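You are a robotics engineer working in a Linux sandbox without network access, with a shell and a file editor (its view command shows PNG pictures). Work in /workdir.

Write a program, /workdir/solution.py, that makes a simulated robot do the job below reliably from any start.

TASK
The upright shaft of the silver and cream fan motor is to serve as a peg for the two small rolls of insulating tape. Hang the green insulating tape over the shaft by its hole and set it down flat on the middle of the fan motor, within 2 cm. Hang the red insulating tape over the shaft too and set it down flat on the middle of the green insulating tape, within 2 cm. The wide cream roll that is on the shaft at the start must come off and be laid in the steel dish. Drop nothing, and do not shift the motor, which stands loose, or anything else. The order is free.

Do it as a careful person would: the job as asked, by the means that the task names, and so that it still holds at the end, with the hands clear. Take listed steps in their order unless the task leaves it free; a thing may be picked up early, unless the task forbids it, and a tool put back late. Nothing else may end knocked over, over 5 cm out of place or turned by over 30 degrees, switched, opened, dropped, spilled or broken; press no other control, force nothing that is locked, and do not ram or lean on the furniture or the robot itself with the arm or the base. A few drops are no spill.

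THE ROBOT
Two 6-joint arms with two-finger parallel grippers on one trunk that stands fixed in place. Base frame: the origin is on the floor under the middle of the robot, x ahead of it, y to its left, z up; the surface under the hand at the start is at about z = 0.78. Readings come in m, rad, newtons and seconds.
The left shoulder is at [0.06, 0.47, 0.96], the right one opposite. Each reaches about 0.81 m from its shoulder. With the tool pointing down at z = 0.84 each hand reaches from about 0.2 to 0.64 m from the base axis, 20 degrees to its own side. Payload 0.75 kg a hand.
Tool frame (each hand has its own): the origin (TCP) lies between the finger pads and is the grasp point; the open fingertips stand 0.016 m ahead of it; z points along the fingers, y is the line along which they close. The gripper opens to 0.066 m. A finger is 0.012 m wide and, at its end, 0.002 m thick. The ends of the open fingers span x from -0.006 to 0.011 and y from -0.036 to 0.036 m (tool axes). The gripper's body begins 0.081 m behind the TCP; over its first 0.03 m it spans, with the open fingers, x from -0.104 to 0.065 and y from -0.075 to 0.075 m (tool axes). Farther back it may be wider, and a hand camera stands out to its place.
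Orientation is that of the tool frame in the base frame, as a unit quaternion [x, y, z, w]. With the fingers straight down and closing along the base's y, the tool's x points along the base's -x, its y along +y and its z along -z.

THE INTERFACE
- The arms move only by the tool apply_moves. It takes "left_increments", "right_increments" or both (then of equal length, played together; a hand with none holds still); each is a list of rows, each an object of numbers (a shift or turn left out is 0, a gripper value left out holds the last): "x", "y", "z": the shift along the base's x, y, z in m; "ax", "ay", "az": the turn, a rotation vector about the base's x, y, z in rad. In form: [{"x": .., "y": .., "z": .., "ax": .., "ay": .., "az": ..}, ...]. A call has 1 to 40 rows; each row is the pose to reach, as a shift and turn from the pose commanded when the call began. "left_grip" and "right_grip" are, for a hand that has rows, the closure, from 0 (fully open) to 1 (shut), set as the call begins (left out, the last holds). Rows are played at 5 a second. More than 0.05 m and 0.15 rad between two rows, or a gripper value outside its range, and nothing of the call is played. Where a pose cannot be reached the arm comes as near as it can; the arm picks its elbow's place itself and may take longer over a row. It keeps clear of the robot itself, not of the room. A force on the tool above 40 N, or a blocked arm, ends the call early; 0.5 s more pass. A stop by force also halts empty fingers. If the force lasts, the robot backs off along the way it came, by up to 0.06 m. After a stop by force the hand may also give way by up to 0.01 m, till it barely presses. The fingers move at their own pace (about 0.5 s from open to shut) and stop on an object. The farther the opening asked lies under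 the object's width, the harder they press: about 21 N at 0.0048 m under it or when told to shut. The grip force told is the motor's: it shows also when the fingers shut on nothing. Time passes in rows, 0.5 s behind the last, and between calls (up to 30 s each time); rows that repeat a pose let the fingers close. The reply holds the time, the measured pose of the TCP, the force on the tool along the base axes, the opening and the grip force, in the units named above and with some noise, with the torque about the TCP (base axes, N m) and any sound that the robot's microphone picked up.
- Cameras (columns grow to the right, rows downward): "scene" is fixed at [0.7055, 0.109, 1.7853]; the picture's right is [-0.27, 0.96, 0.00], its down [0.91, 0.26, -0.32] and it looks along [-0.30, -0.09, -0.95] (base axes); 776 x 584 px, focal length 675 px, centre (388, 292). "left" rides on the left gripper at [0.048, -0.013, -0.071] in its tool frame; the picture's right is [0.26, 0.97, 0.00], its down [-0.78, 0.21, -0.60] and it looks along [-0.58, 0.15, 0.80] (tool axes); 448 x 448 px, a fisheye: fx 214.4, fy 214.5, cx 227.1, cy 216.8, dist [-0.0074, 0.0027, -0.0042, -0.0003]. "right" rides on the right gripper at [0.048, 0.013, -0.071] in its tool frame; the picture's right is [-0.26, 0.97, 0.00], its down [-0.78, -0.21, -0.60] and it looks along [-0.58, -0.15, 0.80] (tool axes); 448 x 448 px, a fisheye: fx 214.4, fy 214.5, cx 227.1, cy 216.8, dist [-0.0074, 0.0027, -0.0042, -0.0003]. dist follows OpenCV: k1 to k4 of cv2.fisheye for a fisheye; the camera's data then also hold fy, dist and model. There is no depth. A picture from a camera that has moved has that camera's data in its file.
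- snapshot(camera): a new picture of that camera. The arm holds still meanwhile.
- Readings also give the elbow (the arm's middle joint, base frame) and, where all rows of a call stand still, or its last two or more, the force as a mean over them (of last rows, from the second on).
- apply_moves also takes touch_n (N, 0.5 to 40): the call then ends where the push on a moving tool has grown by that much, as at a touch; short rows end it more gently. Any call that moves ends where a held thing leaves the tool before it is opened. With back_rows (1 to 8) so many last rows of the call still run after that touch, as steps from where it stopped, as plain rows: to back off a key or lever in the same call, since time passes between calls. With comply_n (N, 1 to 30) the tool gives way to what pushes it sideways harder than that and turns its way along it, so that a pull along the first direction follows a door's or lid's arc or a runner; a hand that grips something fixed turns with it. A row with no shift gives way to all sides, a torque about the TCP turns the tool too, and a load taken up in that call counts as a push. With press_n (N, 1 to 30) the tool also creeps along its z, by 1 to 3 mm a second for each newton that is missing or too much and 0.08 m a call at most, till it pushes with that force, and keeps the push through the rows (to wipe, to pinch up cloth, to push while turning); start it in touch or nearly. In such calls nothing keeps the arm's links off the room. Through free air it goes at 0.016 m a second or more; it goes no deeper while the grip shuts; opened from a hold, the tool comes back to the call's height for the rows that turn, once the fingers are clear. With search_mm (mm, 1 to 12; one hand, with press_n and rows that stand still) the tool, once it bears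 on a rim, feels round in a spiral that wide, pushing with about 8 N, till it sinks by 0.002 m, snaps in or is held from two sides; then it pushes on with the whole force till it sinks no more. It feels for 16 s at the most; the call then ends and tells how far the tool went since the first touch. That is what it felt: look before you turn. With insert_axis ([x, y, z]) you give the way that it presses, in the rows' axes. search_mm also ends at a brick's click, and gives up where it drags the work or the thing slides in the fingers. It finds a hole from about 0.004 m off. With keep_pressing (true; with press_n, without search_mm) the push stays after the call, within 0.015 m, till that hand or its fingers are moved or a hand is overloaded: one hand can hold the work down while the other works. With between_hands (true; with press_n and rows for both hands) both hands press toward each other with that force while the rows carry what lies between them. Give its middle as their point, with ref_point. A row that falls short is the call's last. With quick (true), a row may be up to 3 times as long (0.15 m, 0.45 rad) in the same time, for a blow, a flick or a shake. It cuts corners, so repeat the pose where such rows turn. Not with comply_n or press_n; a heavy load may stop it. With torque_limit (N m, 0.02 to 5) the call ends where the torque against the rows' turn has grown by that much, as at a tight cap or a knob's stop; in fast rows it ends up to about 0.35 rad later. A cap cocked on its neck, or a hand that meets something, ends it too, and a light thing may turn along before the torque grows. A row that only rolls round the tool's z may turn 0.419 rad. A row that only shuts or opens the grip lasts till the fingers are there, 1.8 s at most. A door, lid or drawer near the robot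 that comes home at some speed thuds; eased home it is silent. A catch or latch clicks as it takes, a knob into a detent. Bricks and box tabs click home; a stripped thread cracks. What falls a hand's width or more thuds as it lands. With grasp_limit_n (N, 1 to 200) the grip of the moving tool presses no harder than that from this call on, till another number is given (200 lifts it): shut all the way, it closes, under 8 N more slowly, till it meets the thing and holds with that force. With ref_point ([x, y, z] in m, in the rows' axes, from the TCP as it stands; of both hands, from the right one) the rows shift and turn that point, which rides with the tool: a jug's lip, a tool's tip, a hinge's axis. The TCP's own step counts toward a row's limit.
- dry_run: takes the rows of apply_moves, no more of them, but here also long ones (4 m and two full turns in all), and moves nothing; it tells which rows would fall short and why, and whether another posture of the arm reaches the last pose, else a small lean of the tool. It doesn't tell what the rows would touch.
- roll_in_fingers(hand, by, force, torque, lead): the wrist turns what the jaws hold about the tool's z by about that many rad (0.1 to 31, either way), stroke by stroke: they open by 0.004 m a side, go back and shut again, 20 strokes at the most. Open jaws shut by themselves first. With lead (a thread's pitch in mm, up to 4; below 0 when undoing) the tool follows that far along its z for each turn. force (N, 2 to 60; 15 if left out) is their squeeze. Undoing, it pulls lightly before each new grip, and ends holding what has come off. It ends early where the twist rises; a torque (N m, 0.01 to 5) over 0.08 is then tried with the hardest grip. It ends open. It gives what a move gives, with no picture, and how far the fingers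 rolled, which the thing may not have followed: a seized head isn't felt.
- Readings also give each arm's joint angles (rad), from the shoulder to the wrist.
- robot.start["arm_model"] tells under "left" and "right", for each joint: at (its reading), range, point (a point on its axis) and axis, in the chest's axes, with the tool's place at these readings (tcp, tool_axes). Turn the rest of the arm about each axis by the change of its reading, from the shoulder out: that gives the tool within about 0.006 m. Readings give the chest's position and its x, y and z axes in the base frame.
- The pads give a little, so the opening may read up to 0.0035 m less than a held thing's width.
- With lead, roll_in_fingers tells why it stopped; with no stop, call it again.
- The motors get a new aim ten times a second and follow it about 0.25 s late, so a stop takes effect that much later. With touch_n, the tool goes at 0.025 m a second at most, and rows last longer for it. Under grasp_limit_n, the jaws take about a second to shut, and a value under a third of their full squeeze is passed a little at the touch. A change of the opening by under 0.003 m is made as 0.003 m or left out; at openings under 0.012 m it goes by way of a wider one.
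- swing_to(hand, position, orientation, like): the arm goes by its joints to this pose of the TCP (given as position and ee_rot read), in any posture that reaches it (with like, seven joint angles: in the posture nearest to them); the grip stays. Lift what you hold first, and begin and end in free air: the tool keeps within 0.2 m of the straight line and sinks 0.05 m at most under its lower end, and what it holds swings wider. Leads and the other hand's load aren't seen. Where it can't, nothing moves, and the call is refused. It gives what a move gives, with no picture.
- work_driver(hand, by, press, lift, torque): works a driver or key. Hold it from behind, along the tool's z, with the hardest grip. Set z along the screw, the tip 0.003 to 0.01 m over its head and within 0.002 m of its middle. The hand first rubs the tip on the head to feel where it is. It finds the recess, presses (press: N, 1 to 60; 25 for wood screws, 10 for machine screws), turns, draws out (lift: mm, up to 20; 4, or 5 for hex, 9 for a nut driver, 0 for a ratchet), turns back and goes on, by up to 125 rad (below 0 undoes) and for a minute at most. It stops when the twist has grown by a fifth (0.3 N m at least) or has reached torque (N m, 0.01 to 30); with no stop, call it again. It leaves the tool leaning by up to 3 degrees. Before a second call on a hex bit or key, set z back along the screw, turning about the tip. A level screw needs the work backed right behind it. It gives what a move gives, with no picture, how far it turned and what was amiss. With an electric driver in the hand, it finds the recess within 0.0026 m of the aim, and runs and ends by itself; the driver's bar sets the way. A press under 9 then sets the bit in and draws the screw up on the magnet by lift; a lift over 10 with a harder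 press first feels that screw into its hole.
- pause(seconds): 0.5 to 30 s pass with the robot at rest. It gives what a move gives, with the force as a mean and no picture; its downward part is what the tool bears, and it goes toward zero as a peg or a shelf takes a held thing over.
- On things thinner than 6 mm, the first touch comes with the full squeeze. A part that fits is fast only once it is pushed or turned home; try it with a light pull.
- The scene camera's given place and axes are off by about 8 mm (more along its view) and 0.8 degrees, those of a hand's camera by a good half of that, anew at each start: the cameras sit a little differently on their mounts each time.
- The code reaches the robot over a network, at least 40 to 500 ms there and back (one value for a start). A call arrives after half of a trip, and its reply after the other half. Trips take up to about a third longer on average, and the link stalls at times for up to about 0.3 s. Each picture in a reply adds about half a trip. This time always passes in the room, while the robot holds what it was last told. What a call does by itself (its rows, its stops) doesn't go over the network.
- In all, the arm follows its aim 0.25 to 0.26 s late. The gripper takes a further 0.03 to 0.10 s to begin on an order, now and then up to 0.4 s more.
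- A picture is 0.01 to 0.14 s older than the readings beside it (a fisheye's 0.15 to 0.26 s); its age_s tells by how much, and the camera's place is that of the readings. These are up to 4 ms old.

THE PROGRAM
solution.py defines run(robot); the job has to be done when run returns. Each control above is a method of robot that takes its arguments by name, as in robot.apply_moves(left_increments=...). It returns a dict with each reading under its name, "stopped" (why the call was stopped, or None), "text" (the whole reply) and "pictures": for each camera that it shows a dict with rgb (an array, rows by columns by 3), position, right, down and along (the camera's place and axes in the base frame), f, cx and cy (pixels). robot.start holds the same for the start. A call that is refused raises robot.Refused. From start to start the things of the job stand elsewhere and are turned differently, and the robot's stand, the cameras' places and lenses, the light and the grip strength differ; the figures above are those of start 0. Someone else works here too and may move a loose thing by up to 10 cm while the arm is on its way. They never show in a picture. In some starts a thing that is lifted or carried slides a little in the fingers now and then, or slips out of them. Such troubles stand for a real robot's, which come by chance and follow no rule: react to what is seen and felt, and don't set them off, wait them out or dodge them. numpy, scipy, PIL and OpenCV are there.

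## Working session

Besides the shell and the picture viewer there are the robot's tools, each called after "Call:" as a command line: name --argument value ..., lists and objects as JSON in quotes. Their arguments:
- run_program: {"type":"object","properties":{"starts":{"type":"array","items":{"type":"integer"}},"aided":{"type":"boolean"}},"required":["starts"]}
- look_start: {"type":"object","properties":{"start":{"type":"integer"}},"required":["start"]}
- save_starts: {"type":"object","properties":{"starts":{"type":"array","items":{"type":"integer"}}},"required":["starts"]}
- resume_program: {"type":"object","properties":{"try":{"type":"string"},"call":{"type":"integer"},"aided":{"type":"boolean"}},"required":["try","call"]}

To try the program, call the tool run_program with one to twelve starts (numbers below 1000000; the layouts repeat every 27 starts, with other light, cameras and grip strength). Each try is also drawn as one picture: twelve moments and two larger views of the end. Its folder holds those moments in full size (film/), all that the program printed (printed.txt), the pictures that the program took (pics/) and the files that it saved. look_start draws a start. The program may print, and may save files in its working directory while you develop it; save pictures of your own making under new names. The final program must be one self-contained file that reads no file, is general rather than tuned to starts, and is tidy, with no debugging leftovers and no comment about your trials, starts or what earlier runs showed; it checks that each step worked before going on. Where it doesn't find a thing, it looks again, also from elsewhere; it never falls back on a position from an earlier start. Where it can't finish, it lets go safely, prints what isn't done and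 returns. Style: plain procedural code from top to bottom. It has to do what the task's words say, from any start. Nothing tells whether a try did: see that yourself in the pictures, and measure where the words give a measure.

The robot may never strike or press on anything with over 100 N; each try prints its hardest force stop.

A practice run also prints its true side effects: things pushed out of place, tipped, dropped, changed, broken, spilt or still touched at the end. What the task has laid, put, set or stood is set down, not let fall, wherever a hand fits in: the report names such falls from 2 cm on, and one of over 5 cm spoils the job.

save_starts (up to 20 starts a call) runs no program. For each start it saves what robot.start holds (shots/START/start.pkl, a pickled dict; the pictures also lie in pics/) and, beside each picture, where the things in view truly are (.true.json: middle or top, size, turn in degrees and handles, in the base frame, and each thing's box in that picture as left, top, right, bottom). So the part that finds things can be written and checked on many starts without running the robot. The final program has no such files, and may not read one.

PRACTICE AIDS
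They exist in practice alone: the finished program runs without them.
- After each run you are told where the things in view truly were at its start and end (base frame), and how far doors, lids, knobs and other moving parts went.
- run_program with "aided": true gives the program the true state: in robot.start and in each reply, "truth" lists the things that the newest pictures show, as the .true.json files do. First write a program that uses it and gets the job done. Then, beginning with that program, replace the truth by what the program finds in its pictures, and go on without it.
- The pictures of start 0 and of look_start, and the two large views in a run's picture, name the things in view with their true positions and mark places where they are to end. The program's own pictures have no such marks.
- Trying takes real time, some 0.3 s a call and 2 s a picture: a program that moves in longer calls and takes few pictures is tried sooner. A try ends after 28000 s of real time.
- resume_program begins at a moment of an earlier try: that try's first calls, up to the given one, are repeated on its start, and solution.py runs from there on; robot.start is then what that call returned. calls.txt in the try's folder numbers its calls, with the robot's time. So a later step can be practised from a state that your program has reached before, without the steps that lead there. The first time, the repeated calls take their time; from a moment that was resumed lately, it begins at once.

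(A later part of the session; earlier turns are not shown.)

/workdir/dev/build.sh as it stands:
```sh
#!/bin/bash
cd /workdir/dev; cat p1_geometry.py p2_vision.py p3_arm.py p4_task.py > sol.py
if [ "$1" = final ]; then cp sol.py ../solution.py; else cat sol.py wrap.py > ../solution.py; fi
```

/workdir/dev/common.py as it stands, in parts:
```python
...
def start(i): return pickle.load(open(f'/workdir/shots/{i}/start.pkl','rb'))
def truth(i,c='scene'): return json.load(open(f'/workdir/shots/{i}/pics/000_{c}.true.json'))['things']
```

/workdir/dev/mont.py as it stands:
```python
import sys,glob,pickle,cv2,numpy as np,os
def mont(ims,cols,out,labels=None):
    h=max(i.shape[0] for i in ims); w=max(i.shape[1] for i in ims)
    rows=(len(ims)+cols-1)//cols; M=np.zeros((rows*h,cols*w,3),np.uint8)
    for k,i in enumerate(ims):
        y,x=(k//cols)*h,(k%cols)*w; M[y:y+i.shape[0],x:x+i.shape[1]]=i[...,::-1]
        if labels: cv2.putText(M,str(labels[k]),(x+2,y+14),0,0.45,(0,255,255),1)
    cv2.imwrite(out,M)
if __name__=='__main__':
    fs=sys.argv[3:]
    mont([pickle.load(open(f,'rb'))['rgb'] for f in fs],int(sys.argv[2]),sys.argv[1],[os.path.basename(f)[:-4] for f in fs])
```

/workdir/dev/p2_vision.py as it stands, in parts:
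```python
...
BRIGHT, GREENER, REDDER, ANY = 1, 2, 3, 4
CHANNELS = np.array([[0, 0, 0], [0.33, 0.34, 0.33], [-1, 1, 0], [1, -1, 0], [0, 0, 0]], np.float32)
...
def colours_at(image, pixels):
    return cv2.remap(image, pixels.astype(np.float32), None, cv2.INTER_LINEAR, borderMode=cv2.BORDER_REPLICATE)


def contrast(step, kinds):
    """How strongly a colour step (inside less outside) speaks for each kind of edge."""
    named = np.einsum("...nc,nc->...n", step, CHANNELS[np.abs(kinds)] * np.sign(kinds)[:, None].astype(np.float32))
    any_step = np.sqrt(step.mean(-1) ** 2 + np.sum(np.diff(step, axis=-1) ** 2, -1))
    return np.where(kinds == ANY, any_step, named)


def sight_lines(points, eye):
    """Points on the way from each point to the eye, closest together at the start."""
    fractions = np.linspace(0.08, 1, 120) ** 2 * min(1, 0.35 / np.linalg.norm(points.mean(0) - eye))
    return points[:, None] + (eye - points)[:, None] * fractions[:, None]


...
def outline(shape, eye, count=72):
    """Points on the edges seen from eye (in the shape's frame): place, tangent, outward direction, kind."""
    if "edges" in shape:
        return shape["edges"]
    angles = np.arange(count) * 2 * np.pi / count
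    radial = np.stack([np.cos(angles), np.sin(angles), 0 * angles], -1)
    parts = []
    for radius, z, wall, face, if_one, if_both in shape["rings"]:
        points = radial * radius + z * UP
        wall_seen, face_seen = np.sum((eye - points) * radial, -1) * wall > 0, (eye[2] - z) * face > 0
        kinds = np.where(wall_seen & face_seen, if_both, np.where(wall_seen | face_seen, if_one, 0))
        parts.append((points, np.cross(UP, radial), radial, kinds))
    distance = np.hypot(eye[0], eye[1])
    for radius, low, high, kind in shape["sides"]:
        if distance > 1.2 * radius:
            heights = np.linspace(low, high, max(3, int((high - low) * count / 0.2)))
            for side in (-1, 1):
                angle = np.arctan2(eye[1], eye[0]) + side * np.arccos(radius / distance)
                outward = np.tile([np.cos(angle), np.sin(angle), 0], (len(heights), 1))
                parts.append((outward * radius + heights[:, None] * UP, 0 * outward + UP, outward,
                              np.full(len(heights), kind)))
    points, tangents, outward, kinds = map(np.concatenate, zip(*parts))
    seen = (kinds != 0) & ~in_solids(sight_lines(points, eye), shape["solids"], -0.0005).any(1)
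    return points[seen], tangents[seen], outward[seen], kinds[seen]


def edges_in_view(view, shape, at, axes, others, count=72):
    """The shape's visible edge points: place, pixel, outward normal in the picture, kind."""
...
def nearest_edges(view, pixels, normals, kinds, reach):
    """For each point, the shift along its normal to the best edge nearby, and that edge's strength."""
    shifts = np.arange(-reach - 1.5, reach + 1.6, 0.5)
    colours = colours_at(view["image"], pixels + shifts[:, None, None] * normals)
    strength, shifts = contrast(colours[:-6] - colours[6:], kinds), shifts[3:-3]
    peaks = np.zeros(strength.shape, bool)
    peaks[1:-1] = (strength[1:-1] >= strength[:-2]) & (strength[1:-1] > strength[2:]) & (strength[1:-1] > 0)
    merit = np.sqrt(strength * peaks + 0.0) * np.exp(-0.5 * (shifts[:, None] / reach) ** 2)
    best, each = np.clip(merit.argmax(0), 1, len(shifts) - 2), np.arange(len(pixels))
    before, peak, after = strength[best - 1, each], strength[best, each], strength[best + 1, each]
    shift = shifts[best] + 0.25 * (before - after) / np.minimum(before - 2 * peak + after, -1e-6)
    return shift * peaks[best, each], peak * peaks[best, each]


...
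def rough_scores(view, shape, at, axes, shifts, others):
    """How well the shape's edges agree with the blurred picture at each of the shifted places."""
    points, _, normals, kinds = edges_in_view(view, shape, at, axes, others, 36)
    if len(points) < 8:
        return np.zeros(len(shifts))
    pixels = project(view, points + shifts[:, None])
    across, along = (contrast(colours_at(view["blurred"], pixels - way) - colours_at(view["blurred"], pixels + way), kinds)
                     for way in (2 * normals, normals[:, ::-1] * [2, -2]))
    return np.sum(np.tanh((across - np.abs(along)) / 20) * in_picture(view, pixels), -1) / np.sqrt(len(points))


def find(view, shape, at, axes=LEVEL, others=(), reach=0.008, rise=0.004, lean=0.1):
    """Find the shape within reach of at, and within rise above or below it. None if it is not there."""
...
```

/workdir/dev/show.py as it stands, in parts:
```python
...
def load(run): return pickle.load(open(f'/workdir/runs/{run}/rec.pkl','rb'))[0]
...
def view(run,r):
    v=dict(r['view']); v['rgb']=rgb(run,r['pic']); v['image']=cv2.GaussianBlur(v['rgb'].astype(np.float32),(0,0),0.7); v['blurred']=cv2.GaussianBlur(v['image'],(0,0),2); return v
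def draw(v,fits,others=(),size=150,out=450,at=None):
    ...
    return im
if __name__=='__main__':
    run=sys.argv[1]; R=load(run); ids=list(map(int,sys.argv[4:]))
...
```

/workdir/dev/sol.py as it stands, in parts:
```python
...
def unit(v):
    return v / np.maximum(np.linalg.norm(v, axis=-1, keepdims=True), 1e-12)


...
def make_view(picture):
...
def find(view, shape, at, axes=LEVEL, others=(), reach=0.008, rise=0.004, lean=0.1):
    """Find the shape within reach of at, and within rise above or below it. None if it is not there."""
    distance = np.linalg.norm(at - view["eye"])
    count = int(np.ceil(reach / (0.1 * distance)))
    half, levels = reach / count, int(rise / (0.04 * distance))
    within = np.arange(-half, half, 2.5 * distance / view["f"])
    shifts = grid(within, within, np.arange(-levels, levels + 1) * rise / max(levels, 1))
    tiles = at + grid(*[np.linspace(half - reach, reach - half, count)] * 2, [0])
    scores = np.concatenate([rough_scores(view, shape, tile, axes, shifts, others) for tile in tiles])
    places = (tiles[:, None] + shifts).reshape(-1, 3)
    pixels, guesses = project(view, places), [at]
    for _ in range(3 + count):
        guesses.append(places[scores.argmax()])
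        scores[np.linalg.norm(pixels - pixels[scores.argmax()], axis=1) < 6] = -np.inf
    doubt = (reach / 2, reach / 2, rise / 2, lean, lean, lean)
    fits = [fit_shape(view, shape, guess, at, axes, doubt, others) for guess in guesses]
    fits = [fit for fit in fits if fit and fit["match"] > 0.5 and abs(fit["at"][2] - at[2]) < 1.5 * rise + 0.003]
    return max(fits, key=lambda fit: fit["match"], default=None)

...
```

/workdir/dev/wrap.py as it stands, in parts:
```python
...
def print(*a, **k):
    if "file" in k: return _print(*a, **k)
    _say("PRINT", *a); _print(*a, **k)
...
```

```bash
cd /workdir; cat > /tmp/v.py <<'E'
import sys; sys.path.insert(0,'/workdir/dev')
import show, sol, numpy as np
from mont import mont
out=sys.argv[1]; cols=int(sys.argv[2]); ims=[]; labs=[]
for a in sys.argv[3:]:
    run,ids=a.split(':'); R=show.load(run)
    for i in map(int,ids.split(',')):
        r=R[i]; f=r['fit']
        if not f:
            sh={'green tape':sol.GREEN,'red tape':sol.RED,'cream roll':sol.ROLL,'steel dish':sol.DISH,'fan motor':sol.MOTOR}[r['name']]
            f=dict(shape=sh,at=r['args'][0],axes=r['args'][1])
        ims.append(show.draw(show.view(run,r),[f],r['others'],size=150 if 'tool' in r['view'] else 75)); labs.append('%s %d %s %.2f'%(run[9:],i,r['name'],f.get('match',0)))
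mont(ims,cols,out,labs)
E
python /tmp/v.py /tmp/a.png 3 015_start25:33,34,35,36 015_start21:35,36
```

```text
(no output)
```

View /tmp/a.png

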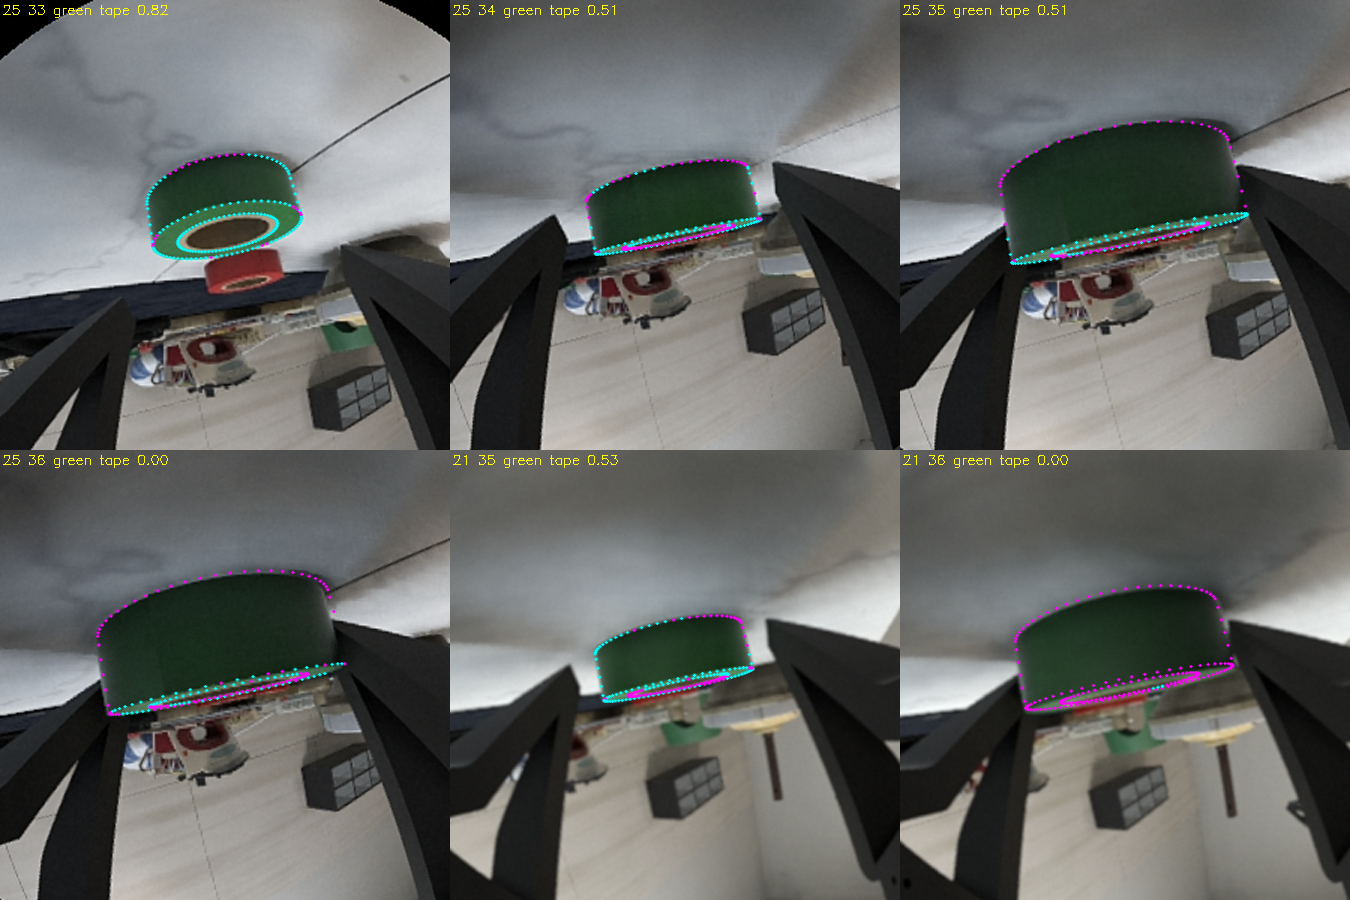

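```bash
cd /workdir; cat > /tmp/p.py <<'E'
import sys; sys.path.insert(0,'/workdir/dev')
import show, sol, numpy as np
np.set_printoptions(precision=0,suppress=True,linewidth=220)
for run,i in (('015_start25',35),('015_start21',55)):
    r=show.load(run)[i]; v=show.view(run,r); f=r['fit']
    P,uv,n,K=sol.edges_in_view(v,f['shape'],f['at'],f['axes'],())
    low=np.where(((P-f['at'])@f['axes'])[:,2]<0.001)[0]; side=np.where(np.abs(((P-f['at'])@f['axes'])[:,2]-0.0095)<0.006)[0]
    for k in list(low[::7])+list(side[1::3]):
        c=sol.colours_at(v['image'],uv[k]+np.arange(-6,6.1,1)[:,None,None]*n[k][None,None])[:,0]
        print(k,'Y',c.mean(1),'G-R',c[:,1]-c[:,0])
E
python /tmp/p.py; sed -n '/GRIP/,/gap 0.024/p' runs/015_start14/log.txt | grep -v offsets | sed -n '/^  2[4-9]/,/^  42/p' | cut -c1-185
```

```text
0 Y [48. 51. 54. 58. 66. 72. 63. 45. 40. 41. 46. 49. 49.] G-R [7. 6. 5. 5. 4. 4. 3. 2. 2. 2. 2. 2. 2.]
7 Y [ 28.  26.  25.  25.  25.  28.  40.  51.  56.  67.  82.  93. 100.] G-R [12. 11. 11. 11. 10.  9.  7.  6.  5.  5.  6.  6.  7.]
14 Y [ 29.  28.  28.  27.  29.  44.  75.  99. 107. 108. 110. 114. 117.] G-R [16. 15. 15. 15. 13. 11.  9.  8.  8.  7.  7.  7.  8.]
21 Y [ 29.  29.  28.  27.  29.  43.  77.  95.  98.  97.  99. 102. 104.] G-R [15. 16. 16. 15. 14. 12. 10.  8.  7.  7.  8.  7.  7.]
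174 Y [56. 59. 63. 65. 68. 70. 51. 30. 22. 20. 19. 18. 19.] G-R [7. 7. 6. 5. 4. 3. 2. 2. 2. 2. 2. 2. 1.]
179 Y [ 60.  64.  71.  80.  94. 113. 136. 160. 182. 196. 201. 203. 203.] G-R [14. 14. 13. 12. 11. 10.  8.  7.  7.  7.  7.  7.  7.]
0 Y [39. 42. 45. 48. 54. 60. 64. 64. 62. 62. 65. 70. 76.] G-R [6. 5. 5. 4. 4. 4. 3. 3. 2. 2. 2. 2. 2.]
7 Y [22. 21. 21. 20. 20. 25. 39. 55. 64. 67. 68. 70. 73.] G-R [11. 11. 11. 11. 10.  9.  8.  7.  7.  7.  7.  6.  6.]
14 Y [ 29.  28.  27.  26.  29.  42.  67.  93. 109. 115. 117. 120. 121.] G-R [17. 17. 16. 15. 14. 12. 10.  9.  8.  8.  8.  8.  8.]
21 Y [ 39.  38.  38.  37.  40.  53.  80. 106. 122. 127. 129. 130. 133.] G-R [20. 20. 19. 18. 17. 14. 11.  9.  8.  8.  7.  7.  7.]
174 Y [ 49.  53.  57.  61.  69.  89. 125. 153. 143.  98.  55.  33.  29.] G-R [7. 7. 6. 6. 5. 4. 3. 2. 2. 1. 2. 2. 2.]
179 Y [ 64.  69.  76.  86.  99. 109. 115. 117. 126. 142. 160. 181. 198.] G-R [16. 14. 13. 12. 11.  9.  6.  4.  3.  3.  3.  3.  4.]
  24   68.6 move l [450.5 238.3 985. ] miss [1.4 1.8 5.7] [-0.7  0.3] n 1 q [0.43, -0.04, 1.88, -0.04, 0.74, -0.1]
  25   68.6   truth [('masking', (0.446, 0.245, 1.001), 2)]
  25   68.6   #13 find cream roll m0.88 at [452.7 239.7 990.7] tilt [-1.3 -0.2] sd [0.1 0.1 0.1 0.3 0.2] d [ 0.6 -0.1 -0.8] tool [ 14.2 -46.4  25. ]
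  25   68.6   #14 find steel dish m0.97 at [572.1 270.8 782.9] tilt [-1.7 -0.4] sd [2.4 0.6 3.  0.8 0.9] d [ 18.6 -14.4   0.9] tool [ 56.5  28.9 250.7]
  26   72.9 move l [507.5 249.4 894.9] miss [ 0.6 -3.4  3.2] [-0.3  0.1] n 1 q [0.38, 0.21, 1.87, -0.05, 0.5, -0.07]
  27   72.9   truth [('masking', (0.501, 0.252, 0.911), 1)]
  27   72.9   #15 find cream roll m0.85 at [508.5 245.6 898.5] tilt [-0.5  0.1] sd [0.2 0.1 0.1 0.2 0.2] d [ 0.1 -0.  -0. ] tool [ 14.2 -46.4  25.1]
  27   72.9   #16 find steel dish m0.98 at [570.3 269.8 781.3] tilt [-0.1 -0.1] sd [1.2 0.5 1.5 0.6 0.5] d [1.6 1.6 0.4] tool [ 39.7  -2.3 149.8]
  28   75.9 move l [546.  263.  850.8] miss [1.6 0.5 2.6] [-0.4  0. ] n 1 q [0.32, 0.37, 1.8, -0.06, 0.42, -0.07]
  29   75.9   truth [('masking', (0.54, 0.269, 0.867), 1)]
  29   75.9   #17 find cream roll m0.80 at [547.9 262.9 853.9] tilt [-0.4  0.2] sd [0.2 0.1 0.1 0.2 0.2] d [-0.  -0.  -0.1] tool [ 14.2 -46.4  25.2]
  29   75.9   #18 find steel dish m0.98 at [571.  270.3 782.2] tilt [0.2 0.3] sd [0.5 0.2 0.4 0.3 0.4] d [0.9 0.7 0.3] tool [ 37.8 -33.1  95.9]
  30   78.4 move l [570.8 268.7 831. ] miss [-0.3  1.5 -0.8] [ 0.1 -0.3] n 1 q [0.29, 0.47, 1.72, -0.06, 0.41, -0.07]
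  31   78.4   truth [('masking', (0.563, 0.275, 0.845), 1)]
  31   78.4   #19 find cream roll m0.77 at [570.6 269.5 831. ] tilt [ 0.1 -0.3] sd [0.2 0.1 0.1 0.2 0.2] d [0.1 0.1 0. ] tool [ 14.2 -46.3  25.2]
  31   78.4   #20 find steel dish m0.86 at [571.9 271.1 781.3] tilt [-0.  -0.3] sd [1.2 0.2 1.  0.5 0.6] d [ 0.4  0.6 -0.8] tool [ 40.6 -45.5  67.4]
  32   81.0 move l [571.2 269.2 803.8] miss [ 0.4  0.5 -0.4] [-0.1  0.3] n 1 q [0.29, 0.52, 1.74, -0.06, 0.33, -0.05]
  33   81.0   truth [('masking', (0.563, 0.275, 0.817), 1)]
  33   81.0   #21 find cream roll m0.87 at [571.7 269.1 803.5] tilt [-0.1  0.3] sd [0.2 0.1 0.2 0.2 0.2] d [-0.  -0.1 -0.1] tool [ 14.2 -46.4  25.3]
  33   81.0   #22 find steel dish m0.65 at [572.2 271.5 781.4] tilt [ 0.3 -0. ] sd [1.  0.3 0.6 0.5 0.4] d [ 0.3  0.4 -0.4] tool [ 26.6 -44.4  43.7]
  34   83.2 move l [571.9 269.5 792.9] miss [-1.  -0.5  2.6] [0.  0.2] n 1 q [0.29, 0.54, 1.74, -0.04, 0.32, -0.07]
  35   83.2   truth [('masking', (0.562, 0.274, 0.809), 1)]
  35   83.2   #23 find cream roll m0.91 at [571.4 268.7 795.9] tilt [-0.1  0.2] sd [0.2 0.1 0.1 0.1 0.2] d [0.  0.  0.1] tool [ 14.2 -46.4  25.2]
  35   83.2   #24 find steel dish m0.75 at [575.1 272.8 778. ] tilt [ 1.4 -0.1] sd [0.9 0.2 0.4 0.3 0.3] d [ 2.5  1.4 -3.9] tool [ 22.1 -41.6  41.5]
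  36   85.4 move l [574.4 270.9 787. ] miss [ 4.  -2.5  7.8] [-1.   0.3] n 1 q [0.29, 0.55, 1.72, -0.04, 0.3, -0.08]
  37   85.4   truth [('masking', (0.569, 0.273, 0.808), 0)]
  37   85.4   #25 find cream roll m0.87 at [578.3 268.1 795.1] tilt [0.4 0.1] sd [0.2 0.1 0.1 0.1 0.2] d [-0.5  0.1  0.1] tool [ 14.5 -46.5  24.9]
  37   85.4   #26 find steel dish m0.58 at [575.5 273.2 777.7] tilt [1. 0.] sd [1.2 0.2 0.6 0.5 0.5] d [ 0.5  0.4 -0.3] tool [ 27.8 -42.8  37.1]
  38   87.9 move l [574.8 271.3 784.7] miss [ 6.2 -2.7  9.6] [-1.3  0.3] n 1 q [0.29, 0.55, 1.74, -0.06, 0.26, -0.06]
  39   87.9   truth [('masking', (0.571, 0.273, 0.808), 0)]
  39   87.9   #27 find cream roll m0.87 at [580.5 268.2 794.8] tilt [0.4 0.1] sd [0.2 0.1 0.1 0.1 0.2] d [-0.9  0.2 -0. ] tool [ 15.3 -46.6  24.4]
  39   87.9   #28 find steel dish m0.58 at [577.7 274.1 778. ] tilt [ 0.1 -0.4] sd [1.1 0.3 0.4 0.4 0.4] d [2.2 0.9 0.3] tool [ 28.8 -42.2  35.5]
  39   87.9 PRINT Trying again, because the cream roll does not come down on the steel dish.
  40   92.4 move l [ 594.   312.2 1000. ] miss [-2.7  7.8 -8.1] [ 0.9 -0.8] n 1 q [0.28, 0.29, 1.52, -0.05, 0.77, -0.08]
  42   94.4 move l [579.  275.5 985. ] miss [-0.3 -0.1 -3.5] [ 0.6 -0.2] n 1 q [0.28, 0.27, 1.5, -0.05, 0.78, -0.07]
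```

```bash
cd /workdir; grep -E "truth|PRINT|STOPPED|gap|find (green|cream)" runs/015_start8/log.txt | cut -c1-175 | awk '($1>=17 && $1<=30) || ($1>=46 && $1<=75) || ($1>=138 && $1<=166)'; echo; grep -E "truth|PRINT|STOPPED|gap|find (red)" runs/015_start6/log.txt | cut -c1-175 | awk '($1>=106 && $1<=113) || ($1>=132 && $1<=150)'
```

```text
  17   53.2   #10 find cream roll m0.94 at [446.4  49.1 852.5] tilt [ 0.1 -0.2] sd [0.1 0.2 0.1 0.2 0.2] d [ 0.3 -0.4  0.4] tool [ 20.4 -48.4  49.8]
  20   56.3   #11 find cream roll m0.89 at [448.1  48.4 851.8] tilt [ 0.1 -0.2] sd [0.1 0.1 0.1 0.2 0.1] d [ 0.1  0.1 -0.3] tool [  9.5 -49.   26.1]
  21   58.4 gap 0 -> 0.0179
  22   58.4   truth [('masking', (0.448, 0.056, 0.865), 4)]
  22   58.4   #12 find cream roll m0.89 at [446.7  52.9 852.7] tilt [-0.6  4. ] sd [0.1 0.1 0.1 0.2 0.8] d [-1.8  5.2  0.7] tool [ 12.9 -47.   22.3]
  25   61.2   truth [('masking', (0.448, 0.055, 0.904), 0)]
  25   61.2   #13 find cream roll m0.73 at [446.9  53.4 892.4] tilt [-0.1 -0.5] sd [0.1 0.2 0.1 0.2 0.2] d [ 0. -0.  0.] tool [ 12.9 -47.   22.3]
  26   64.0 STOPPED stopped in row 8 (left hand): the held thing left the tool; the commanded pose is now the measured one
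  26   64.0 PRINT Starting the step afresh, because the left hand was stopped: stopped in row 8 (left hand): the held thing left the tool; the commanded pose is now the measur
  28   66.0   truth [('masking', (0.462, 0.059, 0.864), 7)]
  28   66.0   #15 find green tape m0.77 at [ 383.8 -151.   779.3] tilt [-0.1 -0.1] sd [1.4 1.9 6.1 1.  1. ] d [ -66.2 -151.   -40.7] tool 
  28   66.0   #16 find cream roll m0.94 at [470.5  45.7 852.8] tilt [1.1 0.8] sd [0.5 0.4 2.4 0.9 0.9] d [20.5 45.7 32.8] tool 
  30  101.5 gap 0.036 -> 0.036
  48  120.2   #27 find cream roll m0.90 at [466.8  63.2 852.6] tilt [0.1 0. ] sd [0.1 0.1 0.1 0.2 0.1] d [-0.  -0.5  0.7] tool [  9.5 -49.1  28.1]
  49  122.5 gap 0 -> 0.0157
  50  122.5   truth [('masking', (0.457, 0.066, 0.864), 8)]
  50  122.5   #28 find cream roll m0.82 at [463.6  69.8 852.3] tilt [-2.4  3.5] sd [0.1 0.1 0.1 0.5 0.7] d [-3.1  7.2 -0. ] tool [ 15.6 -46.4  24.5]
  52  124.6   truth [('masking', (0.455, 0.062, 0.902), 7)]
  52  124.6   #29 find cream roll m0.77 at [463.3  69.8 890.1] tilt [ 0.3 -0.2] sd [0.1 0.1 0.1 0.2 0.2] d [-0.  -0.  -0.1] tool [ 15.6 -46.4  24.6]
  54  127.6   truth [('masking', (0.454, 0.061, 0.995), 7)]
  54  127.6   #30 find cream roll m0.85 at [464.8  71.4 982.8] tilt [-0.1 -0.2] sd [0.1 0.1 0.1 0.2 0.2] d [-0.   0.1 -0.1] tool [ 15.7 -46.4  24.6]
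  56  130.3   truth [('masking', (0.488, 0.175, 0.998), 7)]
  56  130.3   #31 find cream roll m0.92 at [496.4 187.1 986. ] tilt [-0.3 -0.5] sd [0.1 0.1 0.1 0.2 0.2] d [ 0.3  0.  -0.4] tool [ 15.7 -46.2  25. ]
  58  135.3   truth [('masking', (0.557, 0.227, 0.915), 5)]
  58  135.3   #33 find cream roll m0.89 at [555.5 234.  895.3] tilt [0.2 0.1] sd [0.2 0.1 0.1 0.1 0.2] d [ 0.   0.1 -0.1] tool [ 15.8 -46.2  25.1]
  61  138.6   truth [('masking', (0.541, 0.226, 0.913), 5)]
  61  138.6   #35 find cream roll m0.86 at [539.3 233.4 896. ] tilt [-0.1  0.3] sd [0.2 0.1 0.1 0.2 0.2] d [ 0.  -0.  -0.1] tool [ 15.8 -46.2  25.2]
  65  143.7   truth [('masking', (0.579, 0.239, 0.864), 4)]
  65  143.7   #37 find cream roll m0.79 at [577.3 245.7 849. ] tilt [-0.  -0.4] sd [0.2 0.1 0.1 0.2 0.2] d [ 0.1  0.  -0.1] tool [ 15.8 -46.1  25.3]
  68  147.2   truth [('masking', (0.601, 0.242, 0.842), 4)]
  68  147.2   #39 find cream roll m0.80 at [600.2 249.3 830.3] tilt [-0.1 -0.3] sd [0.2 0.1 0.2 0.2 0.3] d [ 0.   0.1 -0. ] tool [ 15.8 -46.1  25.3]
  70  149.2   truth [('masking', (0.603, 0.242, 0.838), 4)]
  70  149.2   #41 find cream roll m0.84 at [603.5 248.8 829.7] tilt [ 0.2 -0. ] sd [0.2 0.1 0.2 0.2 0.2] d [-0.  -0.  -0.1] tool [ 15.9 -46.1  25.4]
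  73  152.3   truth [('masking', (0.607, 0.241, 0.812), 4), ('steel p', (0.599, 0.239, 0.804), 1)]
  73  152.3   #43 find cream roll m0.90 at [609.5 248.2 804.4] tilt [-0.6 -0.1] sd [0.2 0.1 0.1 0.2 0.2] d [-0.1  0.  -0.1] tool [ 16.  -46.1  25.4]
  73  152.3 PRINT Trying again, because the steel dish is no longer where it was.
 141  277.4   #88 find green tape m0.83 at [ 380.1 -129.5  779.7] tilt [ 0.2 -0.3] sd [0.4 0.3 0.1 0.2 0.2] d [-0.2  0.9 -0.4] tool [-15.1   0.8  42.4]
 144  281.0   #89 find green tape m0.75 at [ 377.5 -130.7  781.1] tilt [0.3 0.4] sd [0.2 0.2 0.1 0.2 0.2] d [-1.9 -0.1  1.2] tool [12.2  1.7 16.4]
 145  283.5 gap 0 -> 0.059
 146  283.5   truth [('insulat', (0.376, -0.138, 0.79), 0)]
 146  283.5   #90 find green tape m0.72 at [ 379.8 -130.7  780.3] tilt [-0.2  0.4] sd [0.3 0.2 0.1 0.2 0.2] d [ 1.7 -2.4  0.4] tool [12.2 -0.3 16. ]
 148  285.9   truth [('insulat', (0.373, -0.135, 0.811), 12)]
 148  285.9   #91 find green tape m0.75 at [ 379.4 -127.8  801.9] tilt [-7.5 -9. ] sd [0.2 0.2 0.1 1.5 1.8] d [  2.    2.5 -17.6] tool [20.  -0.3 32.2]
 148  285.9 PRINT Trying again, because the green tape has turned too far in the fingers.
 150  290.6 PRINT Trying again, because the green tape has turned too far in the fingers.
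 151  291.4 PRINT Starting the step afresh, because the green tape has turned too far in the fingers.
 157  302.7 gap 0.066 -> 0.0659
 162  310.4   truth [('insulat', (0.37, -0.138, 0.789), 0)]
 162  310.4   #93 find green tape m0.76 at [ 378.6 -152.5  779.4] tilt [-0.1 -0.1] sd [1.5 2.  6.3 1.  1. ] d [ -71.4 -152.5  -40.6] tool 
 162  310.4   #94 find cream roll m0.83 at [607.1 223.1 801.4] tilt [-0.2  0. ] sd [0.4 0.4 2.7 1.  0.9] d [157.1 223.1 -18.6] tool 
 164  346.2 gap 0.066 -> 0.0659
 166  348.4   #97 find green tape m0.90 at [ 376.6 -132.6  779.5] tilt [-0.3 -0.3] sd [0.5 0.5 0.6 0.6 0.6] d [-2.2 19.8 -0.5] tool [ 20.1  16.  137.9]

 107  255.4   #67 find red tape m0.75 at [506.1 -49.7 780.5] tilt [ 0.  -0.2] sd [0.3 0.2 0.1 0.2 0.2] d [-1.2  1.2  0.4] tool [14.8  1.8 16. ]
 108  258.3 gap 0 -> 0.0604
 109  258.3   truth [('insulat', (0.497, -0.045, 0.79), 0)]
 109  258.3   #68 find red tape m0.71 at [507.8 -51.4 780.1] tilt [ 0.  -0.3] sd [0.3 0.2 0.1 0.2 0.2] d [ 2.  -1.6  0.1] tool [15.3 -0.3 15.9]
 110  261.5 STOPPED stopped in row 4 (right hand): the held thing left the tool; the commanded pose is now the measured one
 110  261.5 PRINT Starting the step afresh, because the right hand was stopped: stopped in row 4 (right hand): the held thing left the tool; the commanded pose is now the meas
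 113  266.7   truth [('insulat', (0.501, -0.049, 0.789), 0)]
 113  266.7   #69 find red tape m0.77 at [492.3 -60.6 772.7] tilt [-0.3 -0.2] sd [1.1 1.4 5.6 1.  1. ] d [ 42.3 -60.6 -47.3] tool 
 133  329.7   truth [('insulat', (0.501, -0.047, 0.984), 5)]
 133  329.7   #82 find red tape m0.85 at [510.  -52.1 974.6] tilt [-2.4 -4.1] sd [0.3 0.2 0.1 0.5 0.9] d [ 0.3  1.  -8.2] tool [22.1 -0.1 20.8]
 135  332.9   truth [('insulat', (0.414, 0.065, 0.991), 3)]
 135  332.9   #83 find red tape m0.86 at [423.9  59.9 980.9] tilt [-1.9 -1.2] sd [0.2 0.3 0.1 0.4 0.3] d [ 1.6  1.3 -1.2] tool [21.5 -0.6 23. ]
 137  338.8   truth [('insulat', (0.453, 0.1, 0.988), 1)]
 137  338.8   #85 find red tape m0.80 at [463.2  94.1 978.5] tilt [-0.1  0. ] sd [0.3 0.3 0.1 0.3 0.3] d [-0.3 -0.2  0.1] tool [21.7 -0.5 22.7]
 140  343.0   truth [('insulat', (0.451, 0.103, 0.949), 1)]
 140  343.0   #87 find red tape m0.81 at [461.8  97.4 940. ] tilt [-0.2 -0.2] sd [0.2 0.2 0.1 0.3 0.3] d [ 0.1 -0.  -0. ] tool [21.7 -0.6 22.7]
 145  349.5   truth [('insulat', (0.45, 0.101, 0.922), 0)]
 145  349.5   #89 find red tape m0.73 at [461.2  96.4 912. ] tilt [0.  0.1] sd [0.2 0.2 0.1 0.3 0.3] d [ 0. -0.  0.] tool [21.7 -0.7 22.7]
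```

```bash
cd /workdir/dev; python - <<'E'
s=open('p2_vision.py').read()
a=s.index("def contrast("); b=s.index("def sight_lines")
s=s[:a]+'''def contrast(inner, outer, kinds):
    """How strongly the colours on the two sides speak for each kind of edge."""
    weights = CHANNELS[np.abs(kinds)] * np.sign(kinds)[:, None].astype(np.float32)
    inner_named, outer_named = (np.einsum("...nc,nc->...n", side, weights) for side in (inner, outer))
    inner_light, outer_light = inner @ CHANNELS[BRIGHT], outer @ CHANNELS[BRIGHT]
    step = np.diff(inner - outer, axis=-1)
    any_step = np.sqrt((inner_light - outer_light) ** 2 + step[..., 0] ** 2 + step[..., 1] ** 2)
    # In shade a colour is faint: there any step counts, provided that the hue changes the right way.
    hue = np.clip(8 * (inner_named / (inner_light + 20) - outer_named / (outer_light + 20)) - 0.3, 0, 1)
    named = inner_named - outer_named
    return np.where(kinds == ANY, any_step, np.where(np.abs(kinds) == BRIGHT, named, np.where(hue > 0, hue * any_step, named)))


'''+s[b:]
s=s.replace('''        wall_seen, face_seen = np.sum((eye - points) * radial, -1) * wall > 0, (eye[2] - z) * face > 0
''','''        steepness = unit(eye - points)[:, 2] * face
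        wall_seen, face_seen = np.sum((eye - points) * radial, -1) * wall > 0, steepness > (0 if wall > 0 else 0.17)
''')
s=s.replace("contrast(colours[:-6] - colours[6:], kinds)","contrast(colours[:-6], colours[6:], kinds)")
s=s.replace('''contrast(colours_at(view["blurred"], pixels - way) - colours_at(view["blurred"], pixels + way), kinds)''','''contrast(colours_at(view["blurred"], pixels - way), colours_at(view["blurred"], pixels + way), kinds)''')
open('p2_vision.py','w').write(s)
E
./build.sh
cat > replay.py <<'E'
"""replay.py names runs... : re-run recorded finds"""
import sys,glob,time,pickle; sys.path.insert(0,'/workdir/dev')
import show, sol, numpy as np
from multiprocessing import Pool
SH={'green tape':sol.GREEN,'red tape':sol.RED,'cream roll':sol.ROLL,'steel dish':sol.DISH,'fan motor':sol.MOTOR}
def job(run):
    out=[]
    for r in show.load(run):
        if r['name'][0] not in sys.argv[1]: continue
        at,axes,a,k=r['args']; hand='tool' in r['view']
        if hand and a and a[0]==0.04 and a[2]==0.03: continue
        sh=r['fit']['shape'] if r['fit'] and r['name']=='fan motor' else SH[r['name']]
        if not hand and r['fit']: at=r['fit']['at']*[1,1,0]+[0.013,0.02,at[2]]; a=(0.09,)+a[1:]
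        t=time.process_time(); f=sol.find(show.view(run,r),sh,at,axes,r['others'],*a,**k)
        kind=('H' if hand and len(a)==3 and a[2]>=0.2 else 'h' if hand else 's')+r['name'][0]
        out.append((kind,run,r['n'],r['fit'] and r['fit']['match'],f and f['match'],(f['at']-r['fit']['at']) if f and r['fit'] else None,time.process_time()-t))
    return out
if __name__=='__main__':
    runs=[d.split('/')[-1] for p in sys.argv[2:] for d in sorted(glob.glob(f'/workdir/runs/{p}*'))]
    O=sum(Pool(2).map(job,runs,1),[]); np.set_printoptions(precision=2,suppress=True,linewidth=200)
    for k in sorted({o[0] for o in O}):
        S=[o for o in O if o[0]==k]; both=[o for o in S if o[3] and o[4]]
        D=np.array([o[5] for o in both])*1000
        print(k,len(S),'old',np.percentile([o[3] for o in both],[0,5,50]),'new',np.percentile([o[4] for o in both],[0,5,50]),'d mean',D.mean(0),'max',np.abs(D).max(0),'cpu %.2f'%np.mean([o[6] for o in S]))
        print('    lost',[(o[1],o[2],round(o[3],2)) for o in S if o[3] and not o[4]],'gained',[(o[1],o[2],round(float(o[4]),2)) for o in S if o[4] and not o[3]],'lowest',[(o[1],o[2],round(float(o[4]),2)) for o in sorted(both,key=lambda o:o[4])[:4]])
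E
time OMP_NUM_THREADS=1 python replay.py gr 014 015
```

```text
Hg 132 old [0.6  0.64 0.75] new [0.59 0.63 0.76] d mean [-0.07 -0.15  0.14] max [0.65 1.12 0.61] cpu 0.13
    lost [] gained [('015_start21', 56, 0.76), ('015_start21', 57, 0.75), ('015_start25', 36, 0.81), ('015_start25', 37, 0.81)] lowest [('014_start0', 51, 0.59), ('015_start10', 55, 0.61), ('015_start14', 66, 0.61), ('015_start8', 114, 0.62)]
Hr 121 old [0.64 0.67 0.78] new [0.62 0.66 0.81] d mean [-0.11 -0.07  0.12] max [0.54 0.3  0.58] cpu 0.12
    lost [('015_start8', 132, np.float32(0.78))] gained [] lowest [('015_start10', 85, 0.62), ('015_start14', 96, 0.63), ('014_start12', 87, 0.63), ('015_start10', 89, 0.64)]
hg 141 old [0.5  0.51 0.85] new [0.7  0.75 0.9 ] d mean [-0.14 -0.3   0.24] max [0.74 1.09 1.42] cpu 0.25
    lost [] gained [('015_start21', 36, 0.74), ('015_start21', 45, 0.78), ('015_start21', 66, 0.83), ('015_start21', 85, 0.61), ('015_start21', 95, 0.67), ('015_start21', 105, 0.67), ('015_start25', 46, 0.88), ('015_start25', 56, 0.72), ('015_start25', 67, 0.8), ('015_start25', 77, 0.77), ('015_start25', 87, 0.81), ('015_start25', 97, 0.78), ('015_start25', 107, 0.79)] lowest [('015_start21', 94, 0.7), ('015_start21', 104, 0.72), ('015_start21', 84, 0.74), ('014_start12', 44, 0.75)]
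hr 79 old [0.52 0.74 0.88] new [0.67 0.75 0.89] d mean [-0.35 -0.17  0.24] max [5.02 5.46 9.05] cpu 0.23
    lost [] gained [] lowest [('015_start26', 60, 0.67), ('014_start12', 73, 0.72), ('014_start1', 76, 0.74), ('015_start14', 82, 0.74)]
sg 78 old [0.65 0.73 0.77] new [0.78 0.83 0.92] d mean [0.63 0.77 5.39] max [ 2.57  4.8  14.82] cpu 0.42
    lost [] gained [] lowest [('015_start15', 57, 0.78), ('015_start10', 1, 0.82), ('015_start10', 28, 0.82), ('015_start10', 35, 0.83)]
sr 78 old [0.77 0.78 0.83] new [0.71 0.81 0.9 ] d mean [ 0.45  2.99 12.89] max [ 4.15  7.91 23.77] cpu 0.33
    lost [('015_start4', 84, np.float32(0.87))] gained [('015_start25', 0, 0.83), ('015_start25', 26, 0.83), ('015_start25', 38, 0.83), ('015_start25', 47, 0.83), ('015_start25', 57, 0.83), ('015_start25', 68, 0.83), ('015_start25', 78, 0.83), ('015_start25', 88, 0.83), ('015_start25', 98, 0.83), ('015_start26', 0, 0.93), ('015_start26', 27, 0.93), ('015_start26', 54, 0.93)] lowest [('015_start20', 86, 0.71), ('015_start13', 84, 0.73), ('014_start12', 91, 0.73), ('015_start15', 0, 0.82)]
real	1m17.618s
user	2m21.492s
sys	0m3.421s
```

```bash
cd /workdir; python /tmp/v.py /tmp/a.png 3 015_start26:60,0 015_start8:132,133 015_start15:51 015_start20:25; grep -E "#(59|60|61|62) " runs/015_start26/log.txt | cut -c1-180; grep -E "#(131|132|133|134) " runs/015_start8/log.txt | cut -c1-180
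cat > /tmp/fp.py <<'E'
import sys,glob,time,pickle,json,re; sys.path.insert(0,'/workdir/dev')
import common, numpy as np, cv2, types
src=open('/workdir/dev/sol.py').read().replace('fit["match"] > 0.5 and','fit["match"] > 0.1 and')
sol=types.ModuleType('sol'); exec(src,sol.__dict__)
from multiprocessing import Pool
def job(i):
    p=common.start(i)['pictures']['scene']; rgb=p['rgb'].copy(); mask=np.zeros(rgb.shape[:2],np.uint8)
    for o in common.truth(i):
        if any(w in o['name'] for w in ('tape','ceiling','dish','shaft')) and 'box' in o:
            l,t,r,b=map(int,o['box']); mask[max(t-6,0):b+6,max(l-6,0):r+6]=1
    v=sol.make_view(dict(p,rgb=cv2.inpaint(rgb,mask,3,cv2.INPAINT_TELEA))); out=[]
    for sh,z in sol.SOUGHT:
        f=sol.find(v,sh,np.array([0.45,0,z]),sol.LEVEL,[],0.45,0.05,0.02); out.append((round(float(f['match']),2),f['at'][:2].round(2).tolist()) if f else None)
    return i,out
if __name__=='__main__':
    print(common.truth(0)[0].keys())
    for r in Pool(2).map(job,range(0,27,2),1): print(r)
E
OMP_NUM_THREADS=1 python /tmp/fp.py
```

```text
  86  209.3   #59 find red tape none d  tool 
  88  218.7   #60 find red tape m0.52 at [539.6 -84.1 789.6] tilt [-0.7 -3.6] sd [ 7.9  7.1 10.7  2.4  2.8] d [  69.6 -178.1  -30.4] tool [-186.1    6.2  312. ]
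  93  235.1   #61 find red tape m0.90 at [ 557.5 -100.1  776.8] tilt [-0.4  0.8] sd [0.5 0.3 0.5 0.6 0.5] d [ 12.  -10.1  -3.2] tool [ 55.3 -15.9 124.8]
  94  235.1   #62 find green tape none d  tool 
 223  452.8   #131 find red tape m0.81 at [489.3 -70.9 780.2] tilt [0.2 0.1] sd [0.2 0.1 0.1 0.2 0.2] d [ 0.8 -0.3  0.5] tool [14.3  0.  15.8]
 226  456.6   #132 find red tape m0.78 at [490.8 -68.7 810. ] tilt [ -7.3 -10.1] sd [0.2 0.1 0.1 1.5 2. ] d [  1.8   2.2 -10.2] tool [19.4  0.5 25.1]
 228  460.6   #133 find red tape m0.80 at [489.9 -68.7 983.9] tilt [-0.4  0.1] sd [0.2 0.1 0.1 0.3 0.3] d [-0.1 -0.1 -0. ] tool [19.5  0.4 25. ]
 230  462.8   #134 find red tape m0.75 at [435.4   5.  983.2] tilt [ 0.4 -0.3] sd [0.2 0.2 0.1 0.3 0.3] d [ 0.2  0.2 -0.1] tool [19.4  0.4 25.3]
dict_keys(['name', 'centre', 'size', 'yaw', 'tilt', 'foot_top_z', 'box'])
(0, [(0.45, [0.8, 0.15]), (0.23, [0.78, 0.1]), (0.41, [0.82, 0.09]), (0.36, [0.77, 0.1]), (0.26, [0.23, 0.02])])
(2, [(0.12, [0.23, -0.43]), (0.12, [0.23, -0.43]), (0.17, [0.52, 0.03]), (0.28, [0.44, 0.08]), (0.23, [0.27, -0.24])])
(4, [(0.14, [0.58, 0.29]), (0.12, [0.46, -0.13]), (0.25, [0.08, -0.29]), (0.32, [0.55, 0.34]), (0.85, [0.56, 0.32])])
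(6, [(0.73, [0.76, 0.33]), (0.1, [0.03, -0.15]), (0.18, [0.34, 0.25]), (0.22, [0.72, 0.15]), (0.31, [0.22, 0.17])])
(8, [(0.23, [0.76, 0.1]), (0.24, [0.76, 0.1]), (0.17, [0.49, -0.04]), (0.24, [0.56, -0.01]), (0.28, [0.25, 0.06])])
(10, [(0.26, [0.73, 0.21]), (0.17, [0.81, -0.34]), (0.22, [0.53, 0.22]), (0.36, [0.88, -0.1]), (0.52, [0.83, 0.1])])
(12, [(0.31, [0.82, -0.22]), (0.18, [0.84, -0.26]), (0.29, [0.41, -0.36]), (0.39, [0.75, 0.12]), (0.85, [0.59, 0.34])])
(14, [(0.25, [0.7, 0.25]), None, (0.23, [0.42, 0.08]), (0.42, [0.48, -0.04]), (0.27, [0.72, 0.22])])
(16, [(0.18, [0.77, 0.28]), (0.26, [0.93, -0.26]), (0.25, [0.86, -0.1]), (0.31, [0.35, 0.16]), (0.5, [0.9, 0.15])])
(18, [(0.23, [0.89, -0.18]), (0.28, [0.83, 0.12]), (0.2, [0.49, 0.14]), (0.4, [0.81, 0.16]), (0.33, [0.84, 0.05])])
(20, [(0.2, [0.82, 0.34]), (0.15, [0.33, -0.37]), (0.24, [0.25, -0.36]), (0.31, [0.66, 0.36]), (0.93, [0.65, 0.37])])
(22, [(0.37, [0.75, 0.35]), (0.27, [0.81, 0.12]), (0.21, [0.47, 0.16]), (0.41, [0.79, 0.2]), (0.41, [0.83, 0.05])])
(24, [(0.28, [0.91, -0.05]), (0.17, [0.85, -0.24]), (0.27, [0.91, -0.25]), (0.41, [0.76, 0.12]), (0.87, [0.55, 0.36])])
(26, [(0.16, [0.8, 0.3]), (0.16, [0.81, 0.1]), (0.52, [0.64, 0.34]), (0.36, [0.85, 0.13]), (0.88, [0.65, 0.33])])
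```

View /tmp/a.png

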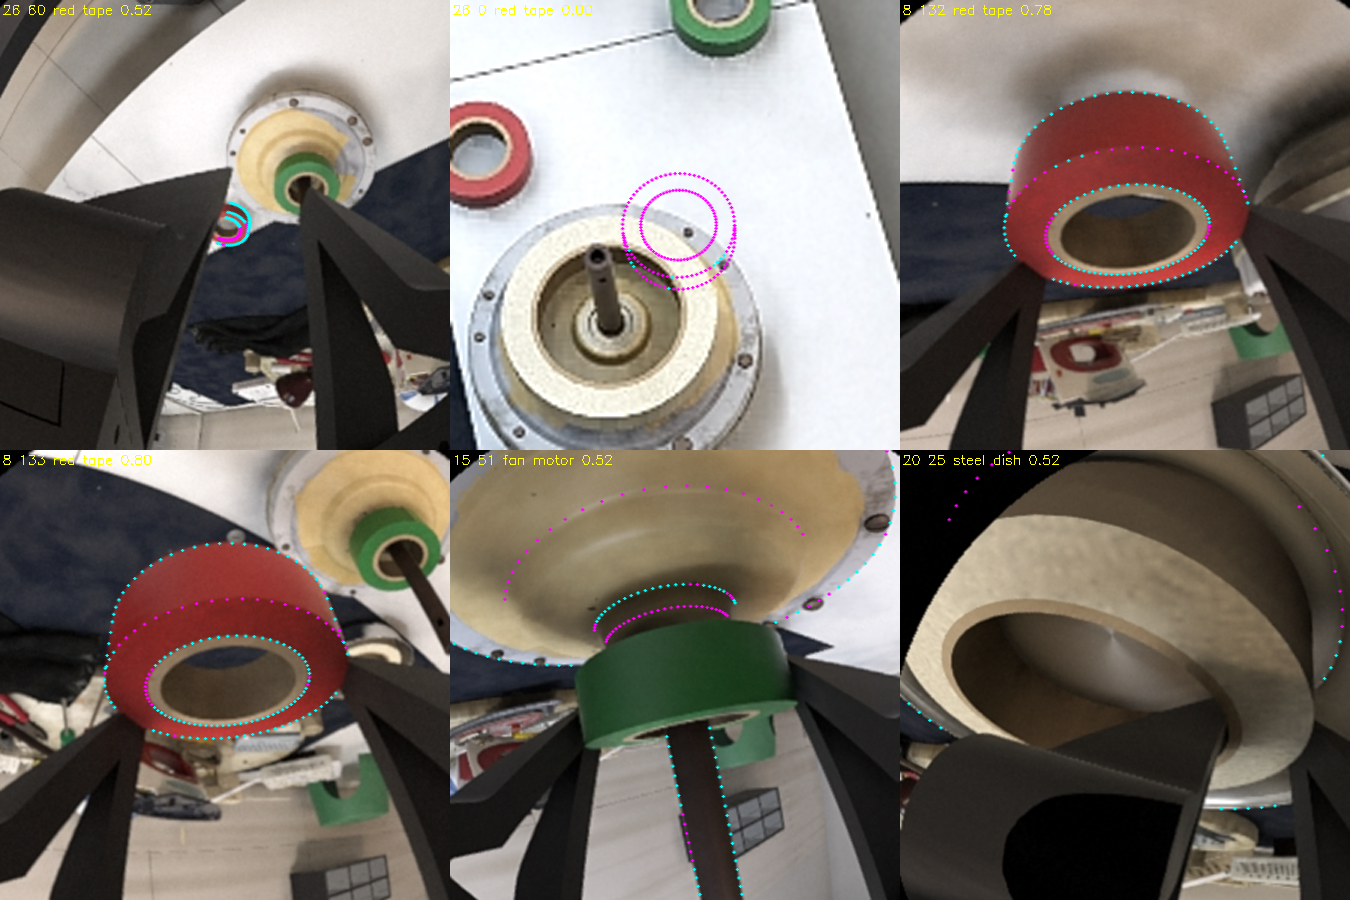

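```bash
cd /workdir; cat > /tmp/fp2.py <<'E'
import sys; sys.path.insert(0,'/workdir/dev')
import common, sol, show, numpy as np
from mont import mont
ims=[]
for i,sh,at in ((6,sol.RED,[0.76,0.33,0.82]),(0,sol.RED,[0.8,0.15,0.82]),(10,sol.DISH,[0.83,0.1,0.782])):
    p=common.start(i)['pictures']['scene']; v=sol.make_view(p); v['rgb']=p['rgb']
    f=sol.find(v,sh,np.array(at),sol.LEVEL,[],0.05,0.05,0.02) or dict(shape=sh,at=np.array(at),axes=sol.LEVEL)
    print(f.get('match'),f['at']); ims.append(show.draw(v,[f],size=75))
mont(ims,3,'/tmp/a.png',['']*3)
E
python /tmp/fp2.py
```

```text
0.725 [0.7553487  0.32914408 0.81733692]
None [0.8  0.15 0.82]
0.50017035 [0.83107465 0.10372781 0.75868889]
```

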